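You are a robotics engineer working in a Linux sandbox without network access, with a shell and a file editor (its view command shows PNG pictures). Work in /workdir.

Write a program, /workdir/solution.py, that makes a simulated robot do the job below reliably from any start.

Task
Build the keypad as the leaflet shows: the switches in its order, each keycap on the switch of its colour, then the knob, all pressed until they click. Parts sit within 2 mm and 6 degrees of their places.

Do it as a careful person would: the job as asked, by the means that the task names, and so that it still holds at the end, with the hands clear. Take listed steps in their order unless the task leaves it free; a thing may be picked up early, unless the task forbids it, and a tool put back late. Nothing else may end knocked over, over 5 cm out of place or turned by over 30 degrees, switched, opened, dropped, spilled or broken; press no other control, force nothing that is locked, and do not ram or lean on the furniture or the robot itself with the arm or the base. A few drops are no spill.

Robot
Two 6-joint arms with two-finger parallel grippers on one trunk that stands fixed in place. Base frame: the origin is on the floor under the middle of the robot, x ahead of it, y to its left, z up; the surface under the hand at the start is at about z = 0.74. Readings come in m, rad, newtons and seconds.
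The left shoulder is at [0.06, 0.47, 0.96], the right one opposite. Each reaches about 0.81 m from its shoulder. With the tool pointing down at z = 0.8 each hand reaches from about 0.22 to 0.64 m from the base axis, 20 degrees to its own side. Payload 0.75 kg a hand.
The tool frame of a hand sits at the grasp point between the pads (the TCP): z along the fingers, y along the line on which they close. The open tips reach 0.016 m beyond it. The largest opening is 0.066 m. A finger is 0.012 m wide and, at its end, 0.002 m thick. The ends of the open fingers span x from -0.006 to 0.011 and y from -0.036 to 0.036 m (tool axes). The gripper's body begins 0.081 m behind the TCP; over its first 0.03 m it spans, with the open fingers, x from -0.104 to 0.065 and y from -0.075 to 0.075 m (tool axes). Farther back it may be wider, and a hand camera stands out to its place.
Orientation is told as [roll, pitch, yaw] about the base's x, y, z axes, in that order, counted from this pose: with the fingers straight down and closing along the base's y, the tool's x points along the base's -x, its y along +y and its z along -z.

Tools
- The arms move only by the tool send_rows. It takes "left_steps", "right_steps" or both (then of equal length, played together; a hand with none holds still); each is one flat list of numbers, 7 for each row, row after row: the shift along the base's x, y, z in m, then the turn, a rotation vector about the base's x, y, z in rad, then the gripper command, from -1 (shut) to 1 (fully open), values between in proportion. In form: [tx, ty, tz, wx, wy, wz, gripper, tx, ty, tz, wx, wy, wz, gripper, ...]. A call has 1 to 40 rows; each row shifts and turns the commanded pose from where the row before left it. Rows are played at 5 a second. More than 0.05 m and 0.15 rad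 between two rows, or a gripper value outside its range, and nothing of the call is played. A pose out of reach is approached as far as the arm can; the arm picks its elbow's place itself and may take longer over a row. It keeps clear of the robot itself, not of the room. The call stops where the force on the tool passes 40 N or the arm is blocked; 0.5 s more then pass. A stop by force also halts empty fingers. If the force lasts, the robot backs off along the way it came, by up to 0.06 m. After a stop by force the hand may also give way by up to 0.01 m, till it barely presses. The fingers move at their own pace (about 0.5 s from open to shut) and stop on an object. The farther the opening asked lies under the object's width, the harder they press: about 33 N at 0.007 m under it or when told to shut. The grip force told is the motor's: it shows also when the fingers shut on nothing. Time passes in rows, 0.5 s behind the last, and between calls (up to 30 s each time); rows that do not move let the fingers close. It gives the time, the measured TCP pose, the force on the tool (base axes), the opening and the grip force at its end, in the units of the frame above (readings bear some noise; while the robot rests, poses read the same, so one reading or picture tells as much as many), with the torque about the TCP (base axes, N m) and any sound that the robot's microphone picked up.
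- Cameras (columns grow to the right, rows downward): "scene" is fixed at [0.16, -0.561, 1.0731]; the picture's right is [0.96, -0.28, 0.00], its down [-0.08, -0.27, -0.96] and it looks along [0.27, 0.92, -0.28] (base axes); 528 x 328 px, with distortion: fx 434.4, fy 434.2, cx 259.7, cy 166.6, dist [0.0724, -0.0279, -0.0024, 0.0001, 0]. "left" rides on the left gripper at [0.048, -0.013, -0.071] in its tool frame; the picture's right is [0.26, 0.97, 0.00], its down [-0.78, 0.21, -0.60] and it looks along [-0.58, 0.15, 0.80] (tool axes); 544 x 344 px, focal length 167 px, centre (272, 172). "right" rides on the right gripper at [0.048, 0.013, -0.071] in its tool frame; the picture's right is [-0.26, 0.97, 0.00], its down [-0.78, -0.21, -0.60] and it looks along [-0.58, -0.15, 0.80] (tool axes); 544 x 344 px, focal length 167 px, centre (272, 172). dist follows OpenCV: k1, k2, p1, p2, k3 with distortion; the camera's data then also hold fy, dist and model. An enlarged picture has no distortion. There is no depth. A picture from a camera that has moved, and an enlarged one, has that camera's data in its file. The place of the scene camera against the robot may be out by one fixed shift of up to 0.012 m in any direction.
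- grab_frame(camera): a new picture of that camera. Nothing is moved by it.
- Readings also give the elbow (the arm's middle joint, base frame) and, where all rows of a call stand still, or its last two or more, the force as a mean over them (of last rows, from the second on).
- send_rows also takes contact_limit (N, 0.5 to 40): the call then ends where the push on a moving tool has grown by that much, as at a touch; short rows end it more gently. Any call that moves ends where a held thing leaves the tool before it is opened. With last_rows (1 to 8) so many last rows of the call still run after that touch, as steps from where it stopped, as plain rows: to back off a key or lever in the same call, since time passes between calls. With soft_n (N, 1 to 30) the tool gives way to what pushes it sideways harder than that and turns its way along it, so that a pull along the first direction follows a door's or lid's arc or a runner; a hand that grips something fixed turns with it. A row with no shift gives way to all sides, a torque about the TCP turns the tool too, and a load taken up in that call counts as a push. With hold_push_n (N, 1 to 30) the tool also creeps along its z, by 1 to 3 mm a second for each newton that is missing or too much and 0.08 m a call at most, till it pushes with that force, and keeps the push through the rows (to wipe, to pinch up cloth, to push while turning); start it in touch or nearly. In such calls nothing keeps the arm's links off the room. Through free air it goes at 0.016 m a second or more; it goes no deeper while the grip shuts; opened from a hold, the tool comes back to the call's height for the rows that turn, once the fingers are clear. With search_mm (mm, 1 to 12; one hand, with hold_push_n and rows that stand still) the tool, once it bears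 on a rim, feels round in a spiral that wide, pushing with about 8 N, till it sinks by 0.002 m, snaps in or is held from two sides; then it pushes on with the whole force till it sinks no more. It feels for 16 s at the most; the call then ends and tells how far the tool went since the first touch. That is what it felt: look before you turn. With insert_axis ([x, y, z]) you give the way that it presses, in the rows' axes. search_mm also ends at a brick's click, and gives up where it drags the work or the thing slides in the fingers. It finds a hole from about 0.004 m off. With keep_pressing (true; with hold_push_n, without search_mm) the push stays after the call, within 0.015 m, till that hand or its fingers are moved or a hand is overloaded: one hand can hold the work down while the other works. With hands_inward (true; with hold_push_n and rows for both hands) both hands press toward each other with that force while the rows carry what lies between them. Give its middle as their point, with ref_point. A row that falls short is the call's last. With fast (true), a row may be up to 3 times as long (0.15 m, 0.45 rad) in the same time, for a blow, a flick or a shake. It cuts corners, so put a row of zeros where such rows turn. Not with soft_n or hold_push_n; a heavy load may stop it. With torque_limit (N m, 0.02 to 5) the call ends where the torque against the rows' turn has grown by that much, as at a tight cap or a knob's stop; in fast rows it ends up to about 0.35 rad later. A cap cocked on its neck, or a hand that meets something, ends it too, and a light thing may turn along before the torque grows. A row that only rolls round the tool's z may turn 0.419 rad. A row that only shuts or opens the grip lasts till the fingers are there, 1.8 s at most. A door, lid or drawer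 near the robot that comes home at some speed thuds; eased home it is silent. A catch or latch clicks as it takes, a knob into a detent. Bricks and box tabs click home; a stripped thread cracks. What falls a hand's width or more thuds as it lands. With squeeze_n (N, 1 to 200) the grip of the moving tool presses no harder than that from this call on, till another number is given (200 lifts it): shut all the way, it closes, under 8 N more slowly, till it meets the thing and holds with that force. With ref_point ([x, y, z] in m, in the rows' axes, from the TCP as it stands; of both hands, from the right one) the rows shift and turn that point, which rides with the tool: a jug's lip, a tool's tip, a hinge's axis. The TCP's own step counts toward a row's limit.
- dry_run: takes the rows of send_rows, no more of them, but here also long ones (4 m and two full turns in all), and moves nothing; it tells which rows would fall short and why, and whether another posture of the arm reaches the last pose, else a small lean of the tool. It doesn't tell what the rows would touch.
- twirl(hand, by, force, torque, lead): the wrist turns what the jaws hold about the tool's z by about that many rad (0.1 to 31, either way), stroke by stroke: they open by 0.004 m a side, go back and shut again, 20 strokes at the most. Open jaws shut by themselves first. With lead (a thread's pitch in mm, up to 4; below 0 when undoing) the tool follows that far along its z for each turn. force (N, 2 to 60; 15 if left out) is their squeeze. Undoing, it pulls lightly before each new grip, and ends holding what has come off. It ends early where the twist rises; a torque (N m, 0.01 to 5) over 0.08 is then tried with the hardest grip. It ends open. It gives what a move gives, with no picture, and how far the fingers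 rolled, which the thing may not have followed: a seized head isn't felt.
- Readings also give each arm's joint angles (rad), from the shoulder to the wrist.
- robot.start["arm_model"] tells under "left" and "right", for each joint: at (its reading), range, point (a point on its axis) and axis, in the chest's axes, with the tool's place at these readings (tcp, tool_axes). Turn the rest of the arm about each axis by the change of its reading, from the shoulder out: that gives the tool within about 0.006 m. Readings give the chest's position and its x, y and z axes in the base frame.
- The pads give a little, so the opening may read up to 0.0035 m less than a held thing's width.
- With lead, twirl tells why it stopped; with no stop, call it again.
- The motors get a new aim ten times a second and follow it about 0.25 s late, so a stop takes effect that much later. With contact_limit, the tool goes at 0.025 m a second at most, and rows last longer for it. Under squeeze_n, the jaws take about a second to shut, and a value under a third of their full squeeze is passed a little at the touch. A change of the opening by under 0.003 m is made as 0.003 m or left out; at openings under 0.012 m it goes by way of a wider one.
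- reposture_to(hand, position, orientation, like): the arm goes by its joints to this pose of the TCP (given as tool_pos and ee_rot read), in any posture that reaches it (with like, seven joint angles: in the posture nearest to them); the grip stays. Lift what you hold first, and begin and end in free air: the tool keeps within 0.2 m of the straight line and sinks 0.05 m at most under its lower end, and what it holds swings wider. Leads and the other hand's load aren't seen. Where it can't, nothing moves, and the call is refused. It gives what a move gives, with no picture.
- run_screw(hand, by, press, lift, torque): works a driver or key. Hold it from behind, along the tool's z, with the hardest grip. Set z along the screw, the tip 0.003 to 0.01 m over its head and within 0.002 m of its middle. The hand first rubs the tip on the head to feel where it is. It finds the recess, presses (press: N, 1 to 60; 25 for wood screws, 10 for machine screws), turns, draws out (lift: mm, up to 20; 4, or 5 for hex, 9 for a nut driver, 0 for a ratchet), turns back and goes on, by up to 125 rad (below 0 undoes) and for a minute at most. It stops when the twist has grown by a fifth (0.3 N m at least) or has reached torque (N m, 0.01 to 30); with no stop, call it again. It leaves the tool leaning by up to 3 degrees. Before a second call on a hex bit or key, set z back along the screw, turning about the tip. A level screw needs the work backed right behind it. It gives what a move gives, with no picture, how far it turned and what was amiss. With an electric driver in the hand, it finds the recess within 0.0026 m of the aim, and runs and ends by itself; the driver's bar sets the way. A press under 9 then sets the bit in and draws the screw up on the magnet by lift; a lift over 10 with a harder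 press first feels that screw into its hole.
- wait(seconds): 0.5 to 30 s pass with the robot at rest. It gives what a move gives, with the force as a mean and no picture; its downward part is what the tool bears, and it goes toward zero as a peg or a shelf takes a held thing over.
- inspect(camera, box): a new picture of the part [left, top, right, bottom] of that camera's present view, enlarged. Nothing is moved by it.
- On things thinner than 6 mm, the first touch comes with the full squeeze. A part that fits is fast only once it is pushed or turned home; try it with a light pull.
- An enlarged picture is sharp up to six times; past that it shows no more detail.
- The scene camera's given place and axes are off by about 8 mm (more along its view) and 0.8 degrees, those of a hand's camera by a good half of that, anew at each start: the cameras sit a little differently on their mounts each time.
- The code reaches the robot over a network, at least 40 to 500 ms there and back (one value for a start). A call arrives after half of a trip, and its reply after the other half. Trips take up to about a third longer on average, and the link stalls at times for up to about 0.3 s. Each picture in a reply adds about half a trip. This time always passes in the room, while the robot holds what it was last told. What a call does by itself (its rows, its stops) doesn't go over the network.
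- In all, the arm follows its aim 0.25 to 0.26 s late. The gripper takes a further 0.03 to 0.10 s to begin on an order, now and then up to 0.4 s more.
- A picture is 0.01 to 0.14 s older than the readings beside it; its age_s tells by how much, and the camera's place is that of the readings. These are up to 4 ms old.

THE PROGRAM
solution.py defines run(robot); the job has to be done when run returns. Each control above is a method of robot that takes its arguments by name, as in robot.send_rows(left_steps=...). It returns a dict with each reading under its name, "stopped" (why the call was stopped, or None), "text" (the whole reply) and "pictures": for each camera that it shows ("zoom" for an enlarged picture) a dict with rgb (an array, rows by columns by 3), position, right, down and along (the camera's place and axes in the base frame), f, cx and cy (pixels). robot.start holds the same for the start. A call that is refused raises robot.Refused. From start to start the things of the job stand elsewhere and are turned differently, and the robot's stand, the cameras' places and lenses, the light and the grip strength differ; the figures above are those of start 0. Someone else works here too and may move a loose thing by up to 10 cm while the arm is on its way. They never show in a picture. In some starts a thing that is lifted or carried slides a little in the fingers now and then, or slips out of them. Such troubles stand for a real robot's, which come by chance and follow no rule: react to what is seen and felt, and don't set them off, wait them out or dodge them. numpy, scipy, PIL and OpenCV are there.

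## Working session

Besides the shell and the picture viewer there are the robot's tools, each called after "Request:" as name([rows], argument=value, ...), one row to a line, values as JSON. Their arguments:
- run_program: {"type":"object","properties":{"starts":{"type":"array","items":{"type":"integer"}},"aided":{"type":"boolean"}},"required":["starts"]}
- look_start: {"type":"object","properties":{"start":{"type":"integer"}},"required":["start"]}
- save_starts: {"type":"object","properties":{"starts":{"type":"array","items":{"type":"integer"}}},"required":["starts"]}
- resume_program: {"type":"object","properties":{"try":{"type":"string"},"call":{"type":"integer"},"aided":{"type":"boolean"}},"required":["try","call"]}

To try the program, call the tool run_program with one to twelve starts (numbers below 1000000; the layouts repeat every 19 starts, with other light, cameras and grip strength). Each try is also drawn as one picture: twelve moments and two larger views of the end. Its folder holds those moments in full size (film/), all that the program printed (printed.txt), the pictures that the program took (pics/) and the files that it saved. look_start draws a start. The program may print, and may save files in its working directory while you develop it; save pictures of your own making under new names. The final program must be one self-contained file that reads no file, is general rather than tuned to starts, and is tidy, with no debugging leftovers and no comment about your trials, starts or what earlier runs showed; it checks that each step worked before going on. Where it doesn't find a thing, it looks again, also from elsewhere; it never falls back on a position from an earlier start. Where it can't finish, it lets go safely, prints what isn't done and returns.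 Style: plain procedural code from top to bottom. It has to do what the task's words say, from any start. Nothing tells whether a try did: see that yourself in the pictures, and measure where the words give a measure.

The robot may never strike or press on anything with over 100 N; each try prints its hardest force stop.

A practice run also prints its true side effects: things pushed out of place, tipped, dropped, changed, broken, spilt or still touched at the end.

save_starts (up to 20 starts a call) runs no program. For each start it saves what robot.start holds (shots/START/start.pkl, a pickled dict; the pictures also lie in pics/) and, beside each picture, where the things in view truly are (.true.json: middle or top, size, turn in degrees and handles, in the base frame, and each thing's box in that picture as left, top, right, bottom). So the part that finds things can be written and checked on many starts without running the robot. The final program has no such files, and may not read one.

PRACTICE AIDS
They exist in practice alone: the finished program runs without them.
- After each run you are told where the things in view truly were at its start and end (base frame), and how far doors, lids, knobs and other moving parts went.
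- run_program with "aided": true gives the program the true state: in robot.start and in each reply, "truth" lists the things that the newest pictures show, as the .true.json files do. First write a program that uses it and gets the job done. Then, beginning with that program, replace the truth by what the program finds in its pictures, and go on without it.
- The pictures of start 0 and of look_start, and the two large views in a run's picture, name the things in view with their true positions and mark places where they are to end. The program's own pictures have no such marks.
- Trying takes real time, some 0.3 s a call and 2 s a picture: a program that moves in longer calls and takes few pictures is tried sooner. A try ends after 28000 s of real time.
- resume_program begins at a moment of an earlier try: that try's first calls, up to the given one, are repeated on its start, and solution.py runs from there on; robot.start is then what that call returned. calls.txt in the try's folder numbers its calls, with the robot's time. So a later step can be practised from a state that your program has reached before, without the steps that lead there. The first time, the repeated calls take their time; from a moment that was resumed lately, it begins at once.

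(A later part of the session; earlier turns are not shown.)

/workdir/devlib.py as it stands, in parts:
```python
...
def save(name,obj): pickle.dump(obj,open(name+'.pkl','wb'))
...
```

View /workdir/runs/048_start355/film.png

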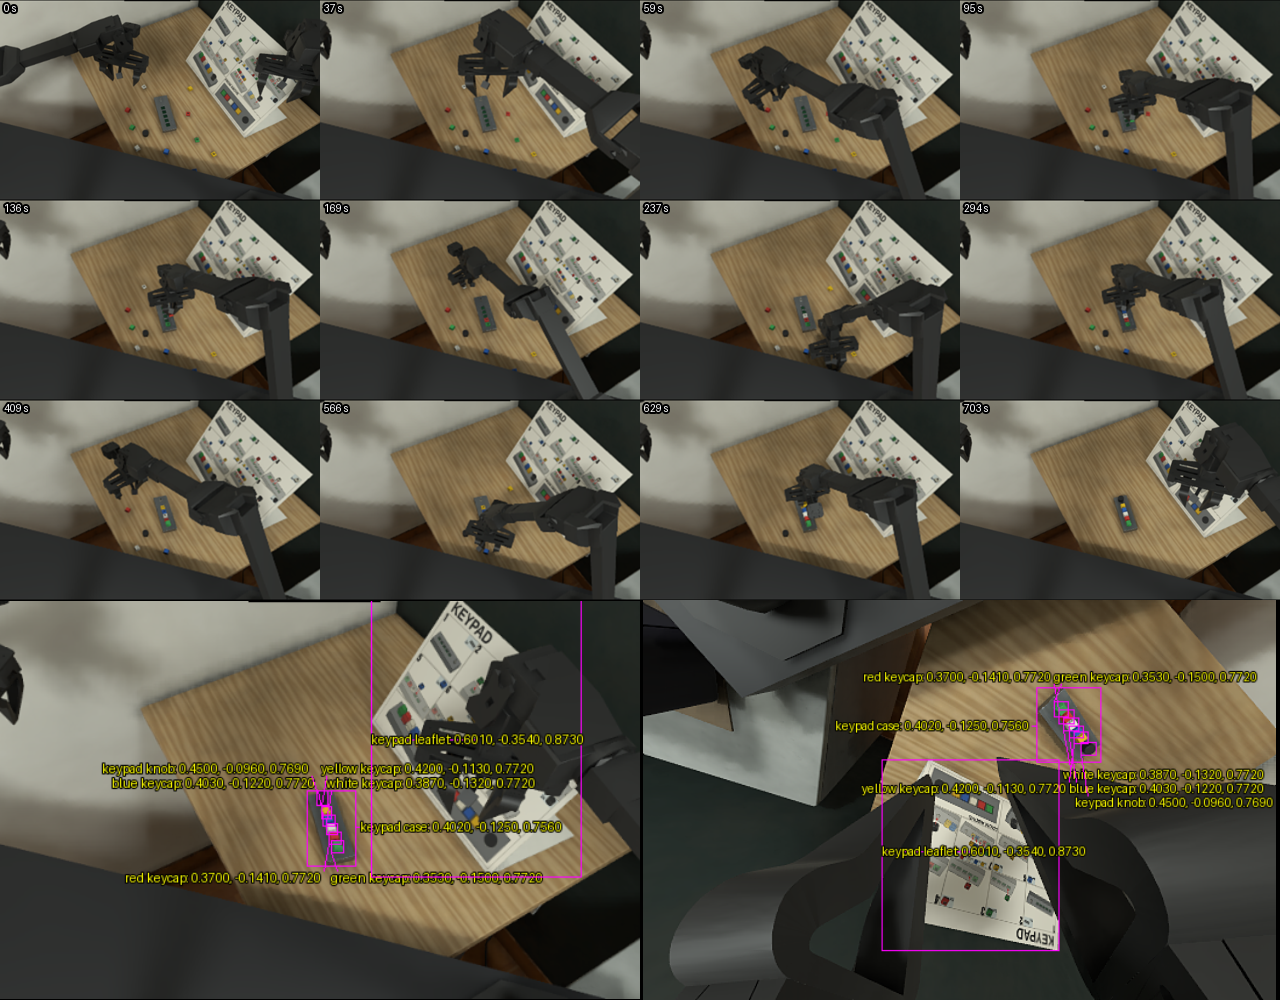

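```bash
cd /workdir && ls runs/048_start350 runs/048_start350/film; ls runs/048_start350/pics | tail -5; head -20 runs/048_start350/calls.txt | cut -c1-220; for d in runs/048_*; do echo $d $(cat $d/printed.txt | tr '\n' ' '); done; cat rep.py
```

```text
runs/048_start350:
calls.txt
film
film.png
pics
printed.txt
solution.py

runs/048_start350/film:
00_0s.png
01_40s.png
02_64s.png
03_102s.png
04_146s.png
05_182s.png
06_251s.png
07_313s.png
08_430s.png
09_593s.png
10_658s.png
11_751s.png
704_zoom.png
705_zoom.json
705_zoom.png
706_zoom.json
706_zoom.png
1 0.1 s grab_frame
2 0.2 s grab_frame
3 4.2 s send_rows
4 6.0 s send_rows
5 6.1 s inspect
6 10.9 s send_rows
7 11.0 s inspect
8 14.4 s inspect
9 15.9 s send_rows
10 16.0 s inspect
11 19.4 s send_rows
12 19.5 s inspect
13 23.7 s send_rows
14 25.9 s send_rows
15 26.0 s inspect
16 29.3 s send_rows
17 29.4 s inspect
18 32.7 s send_rows
19 32.8 s inspect
20 36.0 s send_rows
runs/048_start350 The keypad is built.
runs/048_start351 The keypad is built.
runs/048_start352 The keypad is built.
runs/048_start353 The keypad is built.
runs/048_start354 The keypad is built.
runs/048_start355 The keypad is built.
runs/048_start356 The keypad is built.
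runs/048_start357 The keypad is built.
runs/048_start358 The keypad is built.
runs/048_start359 The keypad is built.
runs/048_start360 The keypad is built.
runs/048_start361 The keypad is built.
import sys,glob,re,numpy as np
num=lambda s:np.array([float(x) for x in re.findall(r'-?\d+\.?\d*',s)])
for f in sorted(sum([glob.glob(f'runs/{r}*/dev.txt') for r in sys.argv[1:]],[])):
    L=open(f).read().split('\n'); c=lambda s:sum(s in l for l in L)
    low={}
    for l in L:
        if l.startswith('  fit '):
            n=l.split()[1]; q=num(l.split('vs guess')[0]).max()
            if q<{'sight_part':.45,'sight_held':.4,'sight_seated':.4,'locate_case':.6}.get(n,0): low[n]=low.get(n,0)+1
    odd=[(i+1,l.split('!!')[1][:60]) for i,l in enumerate(L) if '!!' in l and "['heard: snap']" not in l]
    F=max(num(l.split(' F ')[1].split(']')[0])[2] for l in L if ' F [' in l)
    print(f[5:17],'ins',c('INSERT sw'),c('INSERT cap'),c('INSERT kn'),'push',c('PUSH True'),c('PUSH False'),'loc',c('LOCATE'),'relay',c(' relay'),'aside',c('ASIDE True True'),'LOST',c('ASIDE')-c('ASIDE True True'),'deep',c('TOO DEEP'),'no',c('  NO '),'case',c('fit locate_case')//2,'shift',c('SHIFT'),'Fmax',F,low,*odd[:4])
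```

```bash
cd /workdir && cat > tmp/measure048.py <<'EOF'
import numpy as np
# case (x,y,yaw), caps (x,y,yaw) in leaflet order, knob (x,y), switch yaws where listed
E={350:((.336,.139,163),[(.388,.122,-107),(.37,.127,-17),(.352,.133,-17),(.333,.138,-16),(.315,.144,-107)],(.282,.153),[163,-17,73,73,-17]),
351:((.449,.181,-175),[(.504,.184,-85),(.485,.182,-86),(.466,.181,-176),(.447,.179,4),(.428,.178,-85)],(.393,.175),[4,-86,-176]),
352:((.503,.221,117),[(.526,.171,-153),(.518,.188,-153),(.509,.205,-63),(.5,.222,-63),(.491,.239,28)],(.476,.27),[116,117,-153,-153]),
353:((.535,.193,-78),[(.526,.248,10),(.53,.229,-79),(.534,.21,-169),(.538,.192,-168),(.542,.173,-168)],(.549,.139),[12,12,12,102]),
354:((.344,-.002,-174),[(.399,.002,7),(.38,0,97),(.361,-.002,97),(.342,-.004,-84),(.323,-.006,-173)],(.288,-.01),[6,96,96,-83,96]),
355:((.402,-.125,29),[(.353,-.15,-151),(.37,-.141,119),(.387,-.132,-151),(.403,-.122,-61),(.42,-.113,-151)],(.45,-.096),[-150,29]),
356:((.418,.159,117),[(.442,.109,-61),(.433,.126,-62),(.424,.143,-63),(.415,.16,-62),(.407,.177,-153)],(.391,.208),[27,-152,117]),
357:((.432,.067,-89),[(.433,.122,-179),(.433,.103,-89),(.434,.084,-90),(.434,.065,-179),(.434,.046,91)],(.435,.011),[1,91,90]),
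358:((.451,.078,-180),[(.506,.076,-88),(.487,.076,90),(.468,.076,90),(.449,.076,-89),(.43,.076,90)],(.395,.075),[-90,90,90]),
359:((.43,-.128,-123),[(.461,-.083,-123),(.451,-.099,57),(.44,-.115,147),(.43,-.131,148),(.42,-.147,57)],(.401,-.176),[-123,57,-122,-123]),
360:((.481,.105,-180),[(.536,.103,1),(.517,.103,92),(.498,.103,-89),(.479,.103,1),(.46,.102,2)],(.425,.102),[-90,-179,-179,-90]),
361:((.393,.114,-93),[(.398,.169,176),(.397,.15,-93),(.396,.131,-3),(.395,.112,-3),(.394,.093,-93)],(.392,.058),[-94,-3,87,87,177])}
for s,(c,caps,k,sw) in E.items():
    a=np.radians(c[2]); R=np.array([[np.cos(a),np.sin(a)],[-np.sin(a),np.cos(a)]])
    P=np.array([p[:2] for p in caps]+[k]); L=(P-c[:2])@R.T*1000
    want=np.c_[np.r_[-54.9+19.05*np.arange(5),56],np.full(6,2.0)]
    ang=[abs((y-c[2]+45)%90-45) for y in [p[2] for p in caps]+sw]
    print(s,'max off %.1f mm'%np.linalg.norm(L-want,axis=1).max(),'max turn',max(ang),'deg')
EOF
python3 tmp/measure048.py; cut -d' ' -f4- runs/048_*/calls.txt | sort | uniq -c | sort -rn | head -20; cat runs/048_start350/pics/706_zoom.json | head -c 900; echo; for d in runs/048_*; do cmp $d/solution.py solution.py; done; grep -h "heard\|!!" runs/04[37]*/dev.txt | sed 's/.*!!//' | sort | uniq -c | sort -rn | head
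```

```text
350 max off 1.0 mm max turn 1 deg
351 max off 1.0 mm max turn 1 deg
352 max off 0.6 mm max turn 1 deg
353 max off 1.0 mm max turn 2 deg
354 max off 0.5 mm max turn 1 deg
355 max off 0.9 mm max turn 1 deg
356 max off 0.9 mm max turn 2 deg
357 max off 0.5 mm max turn 1 deg
358 max off 1.0 mm max turn 2 deg
359 max off 0.8 mm max turn 1 deg
360 max off 1.0 mm max turn 2 deg
361 max off 0.4 mm max turn 1 deg
   4528 send_rows
   2494 inspect
     24 grab_frame
{"position": [0.2474, 0.177, 0.8749], "right": [0.632, 0.7746, 0.0243], "down": [0.6201, -0.5243, 0.5836], "along": [0.4648, -0.3538, -0.8117], "f": 1004.0, "cx": 211.7, "cy": 451.8, "age_s": 0.016}
    254  ['heard: snap']
      1  ['stopped in row 2 (left hand): the force on the tool passed its limit at 40 N (the readings are from after the stop); the commanded pose is now the measured one']
      1  ['heard: pop']
```

```bash
cd /workdir && python3 - <<'EOF'
from PIL import Image, ImageDraw
import glob,os
W=Image.new('RGB',(4*400,3*250))
for i,d in enumerate(sorted(glob.glob('runs/048_*'))):
    f=sorted(glob.glob(d+'/film/*.png'))[-1]
    im=Image.open(f).convert('RGB').resize((400,250))
    ImageDraw.Draw(im).text((4,14),d[-3:],fill=(255,255,0))
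    W.paste(im,(i%4*400,i//4*250))
W.save('tmp/ends048.png')
EOF
```

```text
(no output)
```

View /workdir/tmp/ends048.png

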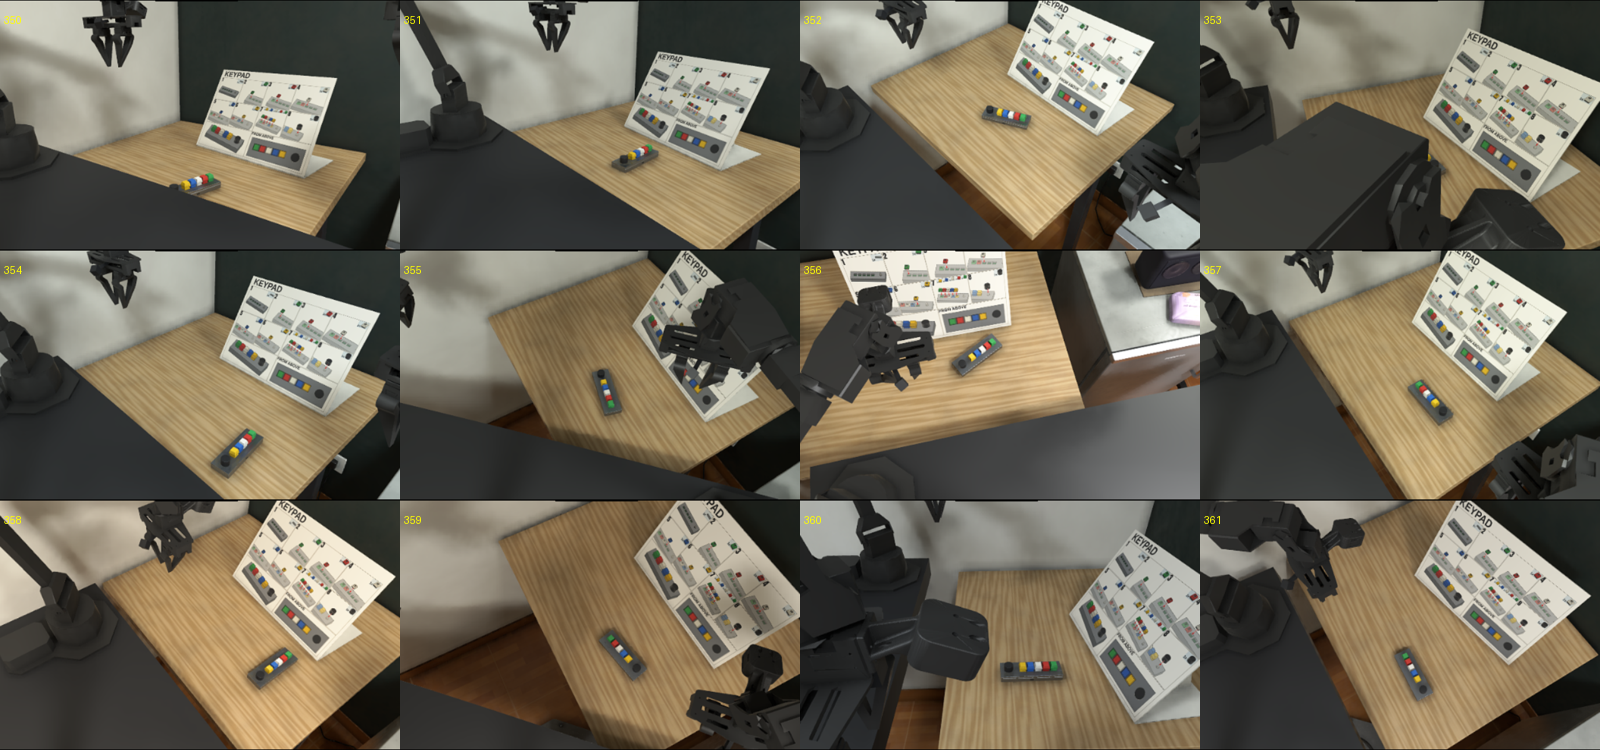

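Request:
run_program(starts=[362,363,364,365,366,367,368])

```text
start 362: the program ran to its end; ended at 734 s after 621 calls; force stops 0; side effects: none; picture: runs/049_start362/film.png
truly, at the start (base frame, m): keypad case middle [0.478, 0.172, 0.756], turned 177.0 degrees; green key switch middle [0.421, 0.045, 0.748], turned -179.0 degrees; green keycap middle [0.363, 0.046, 0.746], turned -147.0 degrees; red key switch middle [0.393, 0.107, 0.748], turned 50.0 degrees; red keycap middle [0.369, 0.249, 0.746], turned 123.0 degrees; white key switch middle [0.406, -0.126, 0.748], turned 168.0 degrees; white keycap middle [0.438, -0.002, 0.746], turned -63.0 degrees; blue key switch middle [0.292, 0.03, 0.748], turned -98.0 degrees; blue keycap middle [0.33, 0.145, 0.746], turned -49.0 degrees; yellow key switch middle [0.402, -0.015, 0.748], turned 177.0 degrees; yellow keycap middle [0.531, 0.024, 0.746], turned -180.0 degrees; keypad knob middle [0.418, 0.349, 0.748], turned -135.0 degrees; keypad leaflet middle [0.71, 0.109, 0.873], turned -89.0 degrees
truly, at the end (base frame, m): keypad case middle [0.476, 0.173, 0.756], turned 176.0 degrees; green key switch middle [0.531, 0.167, 0.762], turned -4.0 degrees; green keycap middle [0.531, 0.167, 0.772], turned 87.0 degrees; red key switch middle [0.512, 0.168, 0.762], turned -94.0 degrees; red keycap middle [0.512, 0.168, 0.772], turned 176.0 degrees; white keycap middle [0.493, 0.17, 0.772], turned -2.0 degrees; blue keycap middle [0.474, 0.171, 0.772], turned -4.0 degrees; yellow key switch middle [0.455, 0.172, 0.762], turned 176.0 degrees; yellow keycap middle [0.455, 0.172, 0.772], turned -94.0 degrees; keypad knob middle [0.42, 0.174, 0.769], turned -150.0 degrees
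truly, parts that move: speaker volume knob turns from 0 (shut) to 270 (open) degrees: 0 at the start, 0 to 0 on the way, 0 at the end
The keypad is built.

start 363: the program ran to its end; ended at 938 s after 730 calls; force stops 0; side effects: none; picture: runs/049_start363/film.png
truly, at the start (base frame, m): keypad case middle [0.545, 0.136, 0.756], turned -94.0 degrees; green key switch middle [0.654, 0.187, 0.748], turned -97.0 degrees; green keycap middle [0.454, 0.09, 0.746], turned 120.0 degrees; red key switch middle [0.398, 0.046, 0.748], turned -35.0 degrees; red keycap middle [0.513, 0.25, 0.746], turned -10.0 degrees; white key switch middle [0.554, -0.105, 0.748], turned -66.0 degrees; white keycap middle [0.655, 0.262, 0.746], turned -2.0 degrees; blue key switch middle [0.439, -0.017, 0.748], turned -29.0 degrees; blue keycap middle [0.494, 0.341, 0.746], turned 59.0 degrees; yellow key switch middle [0.365, -0.096, 0.748], turned -5.0 degrees; yellow keycap middle [0.58, -0.009, 0.746], turned 76.0 degrees; keypad knob middle [0.411, 0.305, 0.748], turned 140.0 degrees
truly, at the end (base frame, m): keypad case middle [0.548, 0.134, 0.756], turned -92.0 degrees; green keycap middle [0.552, 0.189, 0.772], turned -92.0 degrees; red key switch middle [0.551, 0.17, 0.762], turned 88.0 degrees; red keycap middle [0.551, 0.17, 0.772], turned 88.0 degrees; white key switch middle [0.55, 0.151, 0.762], turned 88.0 degrees; white keycap middle [0.55, 0.151, 0.772], turned -94.0 degrees; blue key switch middle [0.55, 0.132, 0.762], turned -92.0 degrees; blue keycap middle [0.55, 0.132, 0.772], turned 177.0 degrees; yellow key switch middle [0.549, 0.113, 0.762], turned 88.0 degrees; yellow keycap middle [0.549, 0.113, 0.772], turned 178.0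 degrees; keypad knob middle [0.548, 0.078, 0.769], turned -74.0 degrees
The keypad is built.

start 364: the program ran to its end; ended at 846 s after 586 calls; force stops 0; side effects: none; picture: runs/049_start364/film.png
truly, at the start (base frame, m): keypad case middle [0.385, 0.07, 0.756], turned 82.0 degrees; green key switch middle [0.585, 0.114, 0.748], turned -48.0 degrees; green keycap middle [0.39, 0.346, 0.746], turned 50.0 degrees; red key switch middle [0.491, -0.065, 0.748], turned -126.0 degrees; red keycap middle [0.571, 0.156, 0.746], turned -43.0 degrees; white key switch middle [0.494, 0.11, 0.748], turned -133.0 degrees; white keycap middle [0.596, 0.387, 0.746], turned -166.0 degrees; blue key switch middle [0.537, 0.091, 0.748], turned -145.0 degrees; blue keycap middle [0.536, 0.371, 0.746], turned -96.0 degrees; yellow key switch middle [0.344, -0.122, 0.748], turned -20.0 degrees; yellow keycap middle [0.417, 0.25, 0.746], turned 46.0 degrees; keypad knob middle [0.571, 0.231, 0.748], turned 143.0 degrees; keypad leaflet middle [0.759, 0.129, 0.873], turned -83.0 degrees
truly, at the end (base frame, m): keypad case middle [0.387, 0.072, 0.756], turned 81.0 degrees; green keycap middle [0.376, 0.018, 0.772], turned -9.0 degrees; red key switch middle [0.379, 0.037, 0.762], turned 171.0 degrees; red keycap middle [0.379, 0.037, 0.772], turned -101.0 degrees; white key switch middle [0.382, 0.056, 0.762], turned -99.0 degrees; white keycap middle [0.382, 0.056, 0.772], turned -98.0 degrees; blue keycap middle [0.385, 0.074, 0.772], turned -99.0 degrees; yellow key switch middle [0.388, 0.093, 0.762], turned -9.0 degrees; yellow keycap middle [0.388, 0.093, 0.772], turned -9.0 degrees; keypad knob middle [0.393, 0.128, 0.769], turned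 112.0 degrees
The keypad is built.

start 365: the program ran to its end; ended at 780 s after 605 calls; force stops 1, the hardest at 40 N; side effects: none; picture: runs/049_start365/film.png
truly, at the start (base frame, m): keypad case middle [0.237, 0.037, 0.756], turned 87.0 degrees; green key switch middle [0.23, -0.077, 0.748], turned -166.0 degrees; green keycap middle [0.449, 0.266, 0.746], turned 75.0 degrees; red key switch middle [0.398, 0.185, 0.748], turned -36.0 degrees; red keycap middle [0.318, 0.156, 0.746], turned -53.0 degrees; white key switch middle [0.336, 0.053, 0.748], turned -85.0 degrees; white keycap middle [0.288, 0.369, 0.746], turned 161.0 degrees; blue key switch middle [0.332, 0.214, 0.748], turned 105.0 degrees; blue keycap middle [0.264, 0.313, 0.746], turned -103.0 degrees; yellow key switch middle [0.456, 0.093, 0.748], turned 72.0 degrees; yellow keycap middle [0.348, 0.108, 0.746], turned -47.0 degrees; keypad knob middle [0.32, 0.012, 0.748], turned 66.0 degrees; keypad leaflet middle [0.622, 0.106, 0.873], turned -102.0 degrees
truly, at the end (base frame, m): keypad case middle [0.282, 0.045, 0.756], turned 86.0 degrees; green key switch middle [0.276, -0.009, 0.762], turned -94.0 degrees; green keycap middle [0.276, -0.009, 0.772], turned 86.0 degrees; red key switch middle [0.277, 0.01, 0.762], turned -94.0 degrees; red keycap middle [0.277, 0.01, 0.772], turned -94.0 degrees; white keycap middle [0.279, 0.029, 0.772], turned 176.0 degrees; blue keycap middle [0.28, 0.048, 0.772], turned 176.0 degrees; yellow key switch middle [0.281, 0.067, 0.762], turned 176.0 degrees; yellow keycap middle [0.281, 0.067, 0.772], turned -93.0 degrees; keypad knob middle [0.284, 0.101, 0.769], turned 74.0 degrees; speaker volume knob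 middle [0.525, -0.495, 0.91], turned to 0.0 degrees (shut 0.0, open 270.0); black speaker middle [0.522, -0.545, 0.825], turned -93.0 degrees
truly, parts that move: speaker volume knob turns from 0 (shut) to 270 (open) degrees: 0 at the start, 0 to 0 on the way, 0 at the end
The keypad is built.

start 366: the program ran to its end; ended at 962 s after 702 calls; force stops 0; side effects: none; picture: runs/049_start366/film.png
truly, at the start (base frame, m): keypad case middle [0.45, 0.027, 0.756], turned -167.0 degrees; green key switch middle [0.403, 0.312, 0.748], turned 174.0 degrees; green keycap middle [0.541, -0.073, 0.746], turned 164.0 degrees; red key switch middle [0.422, 0.127, 0.748], turned -14.0 degrees; red keycap middle [0.506, 0.242, 0.746], turned -4.0 degrees; white key switch middle [0.336, -0.005, 0.748], turned -128.0 degrees; white keycap middle [0.503, 0.109, 0.746], turned -77.0 degrees; blue key switch middle [0.321, -0.068, 0.748], turned -126.0 degrees; blue keycap middle [0.475, 0.153, 0.746], turned 140.0 degrees; yellow key switch middle [0.479, -0.052, 0.748], turned 97.0 degrees; yellow keycap middle [0.621, 0.019, 0.746], turned 165.0 degrees; keypad knob middle [0.447, 0.22, 0.748], turned -92.0 degrees; keypad leaflet middle [0.769, 0.126, 0.873], turned -97.0 degrees
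truly, at the end (base frame, m): keypad case middle [0.427, 0.036, 0.756], turned -167.0 degrees; green key switch middle [0.481, 0.047, 0.762], turned 13.0 degrees; green keycap middle [0.481, 0.047, 0.772], turned 103.0 degrees; red key switch middle [0.463, 0.042, 0.762], turned -167.0 degrees; red keycap middle [0.463, 0.042, 0.772], turned -167.0 degrees; white key switch middle [0.444, 0.038, 0.762], turned -167.0 degrees; white keycap middle [0.444, 0.038, 0.772], turned -167.0 degrees; blue keycap middle [0.426, 0.034, 0.772], turned 13.0 degrees; yellow key switch middle [0.407, 0.03, 0.762], turned -167.0 degrees; yellow keycap middle [0.407, 0.03, 0.772], turned -77.0 degrees; keypad knob middle [0.373, 0.022, 0.769], turned -114.0 degrees
truly, parts that move: speaker volume knob turns from 0 (shut) to 270 (open) degrees: 0 at the start, 0 to 0 on the way, 0 at the end
The keypad is built.

start 367: the program ran to its end; ended at 789 s after 663 calls; force stops 0; side effects: none; picture: runs/049_start367/film.png
truly, at the start (base frame, m): keypad case middle [0.365, 0.163, 0.756], turned -172.0 degrees; green key switch middle [0.391, 0.099, 0.748], turned -43.0 degrees; green keycap middle [0.295, 0.022, 0.746], turned 112.0 degrees; red key switch middle [0.25, 0.264, 0.748], turned -112.0 degrees; red keycap middle [0.447, 0.248, 0.746], turned -2.0 degrees; white key switch middle [0.329, 0.066, 0.748], turned 39.0 degrees; white keycap middle [0.229, 0.037, 0.746], turned 43.0 degrees; blue key switch middle [0.345, -0.032, 0.748], turned 2.0 degrees; blue keycap middle [0.245, 0.159, 0.746], turned -167.0 degrees; yellow key switch middle [0.403, 0.058, 0.748], turned 117.0 degrees; yellow keycap middle [0.479, -0.016, 0.746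], turned 174.0 degrees; keypad knob middle [0.418, 0.297, 0.748], turned -168.0 degrees; keypad leaflet middle [0.639, 0.182, 0.873], turned -96.0 degrees
truly, at the end (base frame, m): keypad case middle [0.361, 0.165, 0.756], turned -173.0 degrees; green key switch middle [0.416, 0.17, 0.762], turned 7.0 degrees; green keycap middle [0.416, 0.17, 0.772], turned -172.0 degrees; red keycap middle [0.397, 0.167, 0.772], turned 8.0 degrees; white key switch middle [0.378, 0.165, 0.762], turned 97.0 degrees; white keycap middle [0.378, 0.165, 0.772], turned 7.0 degrees; blue key switch middle [0.359, 0.163, 0.762], turned -83.0 degrees; blue keycap middle [0.359, 0.163, 0.772], turned 8.0 degrees; yellow key switch middle [0.34, 0.16, 0.762], turned 97.0 degrees; yellow keycap middle [0.34, 0.16, 0.772], turned 98.0 degrees; keypad knob middle [0.306, 0.156, 0.769], turned 170.0 degrees; speaker volume knob middle [0.575, -0.495, 0.91], turned to 0.0 degrees (shut 0.0, open 270.0)
truly, parts that move: speaker volume knob turns from 0 (shut) to 270 (open) degrees: 0 at the start, 0 to 0 on the way, 0 at the end
The keypad is built.

start 368: the program ran to its end; ended at 744 s after 580 calls; force stops 0; side effects: none; picture: runs/049_start368/film.png
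truly, at the start (base frame, m): keypad case middle [0.456, 0.06, 0.756], turned -113.0 degrees; green key switch middle [0.279, 0.039, 0.748], turned 92.0 degrees; green keycap middle [0.357, 0.047, 0.746], turned 91.0 degrees; red key switch middle [0.311, -0.005, 0.748], turned -169.0 degrees; red keycap middle [0.434, 0.342, 0.746], turned 66.0 degrees; white key switch middle [0.476, -0.054, 0.748], turned -9.0 degrees; white keycap middle [0.532, 0.194, 0.746], turned -55.0 degrees; blue key switch middle [0.457, -0.133, 0.748], turned -166.0 degrees; blue keycap middle [0.423, 0.21, 0.746], turned 158.0 degrees; yellow key switch middle [0.346, 0.135, 0.748], turned -56.0 degrees; yellow keycap middle [0.296, 0.173, 0.746], turned 92.0 degrees; keypad knob middle [0.344, 0.175, 0.748], turned 94.0 degrees; keypad leaflet middle [0.715, 0.12, 0.873], turned -81.0 degrees
truly, at the end (base frame, m): keypad case middle [0.456, 0.062, 0.756], turned -113.0 degrees; green keycap middle [0.479, 0.111, 0.772], turned 66.0 degrees; red keycap middle [0.472, 0.094, 0.772], turned -23.0 degrees; white key switch middle [0.465, 0.076, 0.762], turned -23.0 degrees; white keycap middle [0.465, 0.076, 0.772], turned 156.0 degrees; blue key switch middle [0.457, 0.059, 0.762], turned -23.0 degrees; blue keycap middle [0.457, 0.059, 0.772], turned -114.0 degrees; yellow key switch middle [0.45, 0.041, 0.762], turned 66.0 degrees; yellow keycap middle [0.45, 0.041, 0.772], turned 67.0 degrees; keypad knob middle [0.436, 0.009, 0.769], turned -125.0 degrees; speaker volume knob middle [0.625, -0.495, 0.91], turned to 0.0 degrees (shut 0.0, open 270.0)
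truly, parts that move: speaker volume knob turns from 0 (shut) to 270 (open) degrees: 0 at the start, 0 to 0 on the way, 0 at the end
The keypad is built.
```

```bash
cd /workdir && python3 - <<'EOF'
s=open('tmp/measure048.py').read()
new='''E={362:((.476,.173,176),[(.531,.167,87),(.512,.168,176),(.493,.17,-2),(.474,.171,-4),(.455,.172,-94)],(.42,.174),[-4,-94,176]),
363:((.548,.134,-92),[(.552,.189,-92),(.551,.17,88),(.55,.151,-94),(.55,.132,177),(.549,.113,178)],(.548,.078),[88,88,-92,88]),
364:((.387,.072,81),[(.376,.018,-9),(.379,.037,-101),(.382,.056,-98),(.385,.074,-99),(.388,.093,-9)],(.393,.128),[171,-99,-9]),
365:((.282,.045,86),[(.276,-.009,86),(.277,.01,-94),(.279,.029,176),(.28,.048,176),(.281,.067,-93)],(.284,.101),[-94,-94,176]),
366:((.427,.036,-167),[(.481,.047,103),(.463,.042,-167),(.444,.038,-167),(.426,.034,13),(.407,.03,-77)],(.373,.022),[13,-167,-167,-167]),
367:((.361,.165,-173),[(.416,.17,-172),(.397,.167,8),(.378,.165,7),(.359,.163,8),(.34,.16,98)],(.306,.156),[7,97,-83,97]),
368:((.456,.062,-113),[(.479,.111,66),(.472,.094,-23),(.465,.076,156),(.457,.059,-114),(.45,.041,67)],(.436,.009),[-23,-23,66])}
'''
exec('import numpy as np\n'+new+s[s.index('for s,'):])
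EOF
grep -v "send_rows$\|inspect$" runs/049_start365/calls.txt; cat runs/049_start365/printed.txt; cmp solution.py tmp/final_048.py && cmp solution.py runs/049_start365/solution.py && echo same
```

```text
362 max off 0.9 mm max turn 2 deg
363 max off 0.6 mm max turn 2 deg
364 max off 0.9 mm max turn 2 deg
365 max off 0.8 mm max turn 1 deg
366 max off 0.9 mm max turn 0 deg
367 max off 0.4 mm max turn 1 deg
368 max off 0.9 mm max turn 1 deg
1 0.1 s grab_frame
2 0.4 s grab_frame
The keypad is built.
same
```

View /workdir/runs/049_start365/film.png

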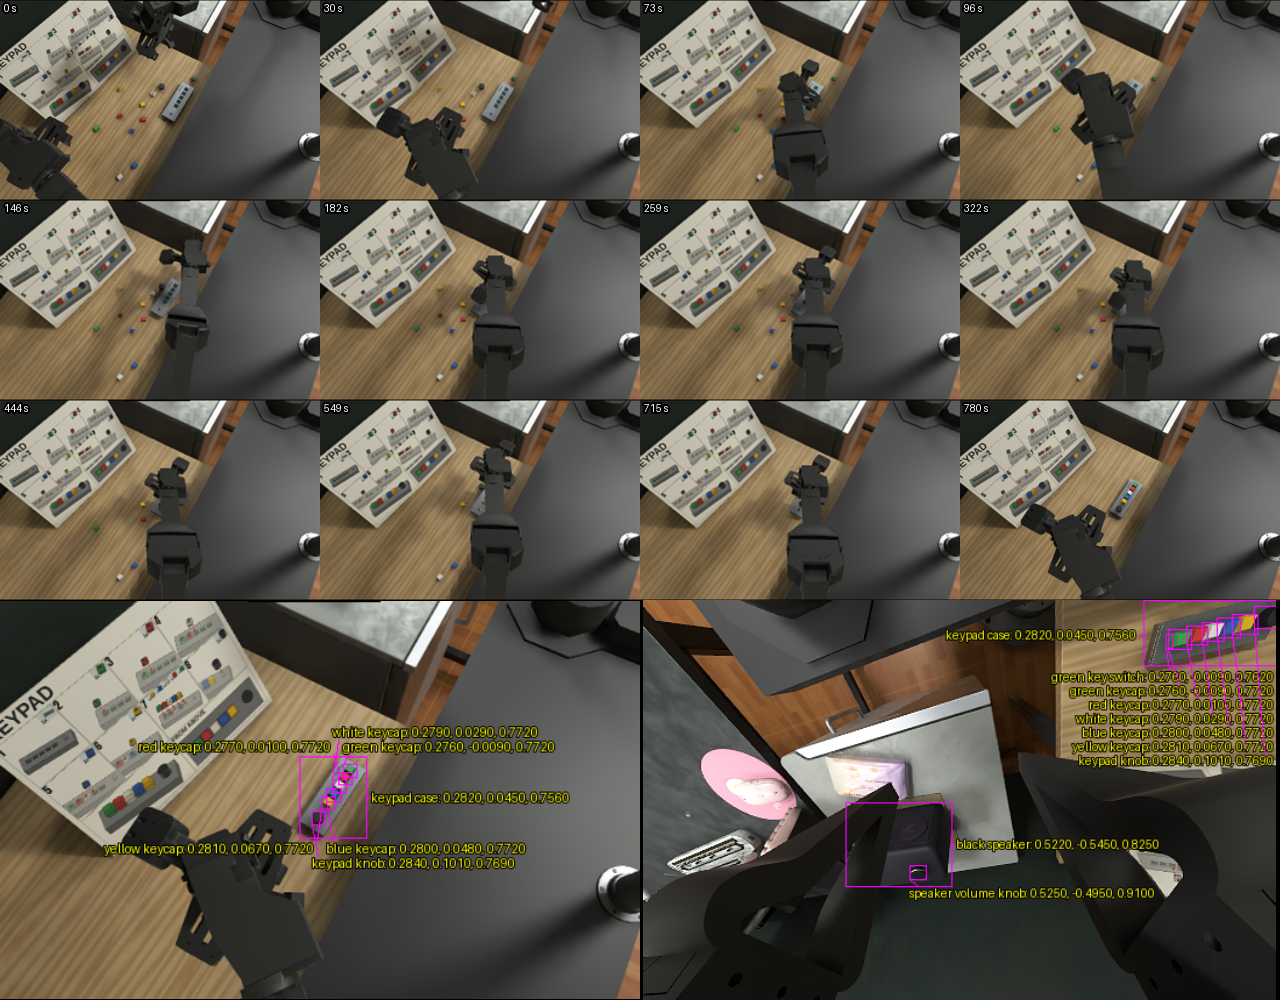

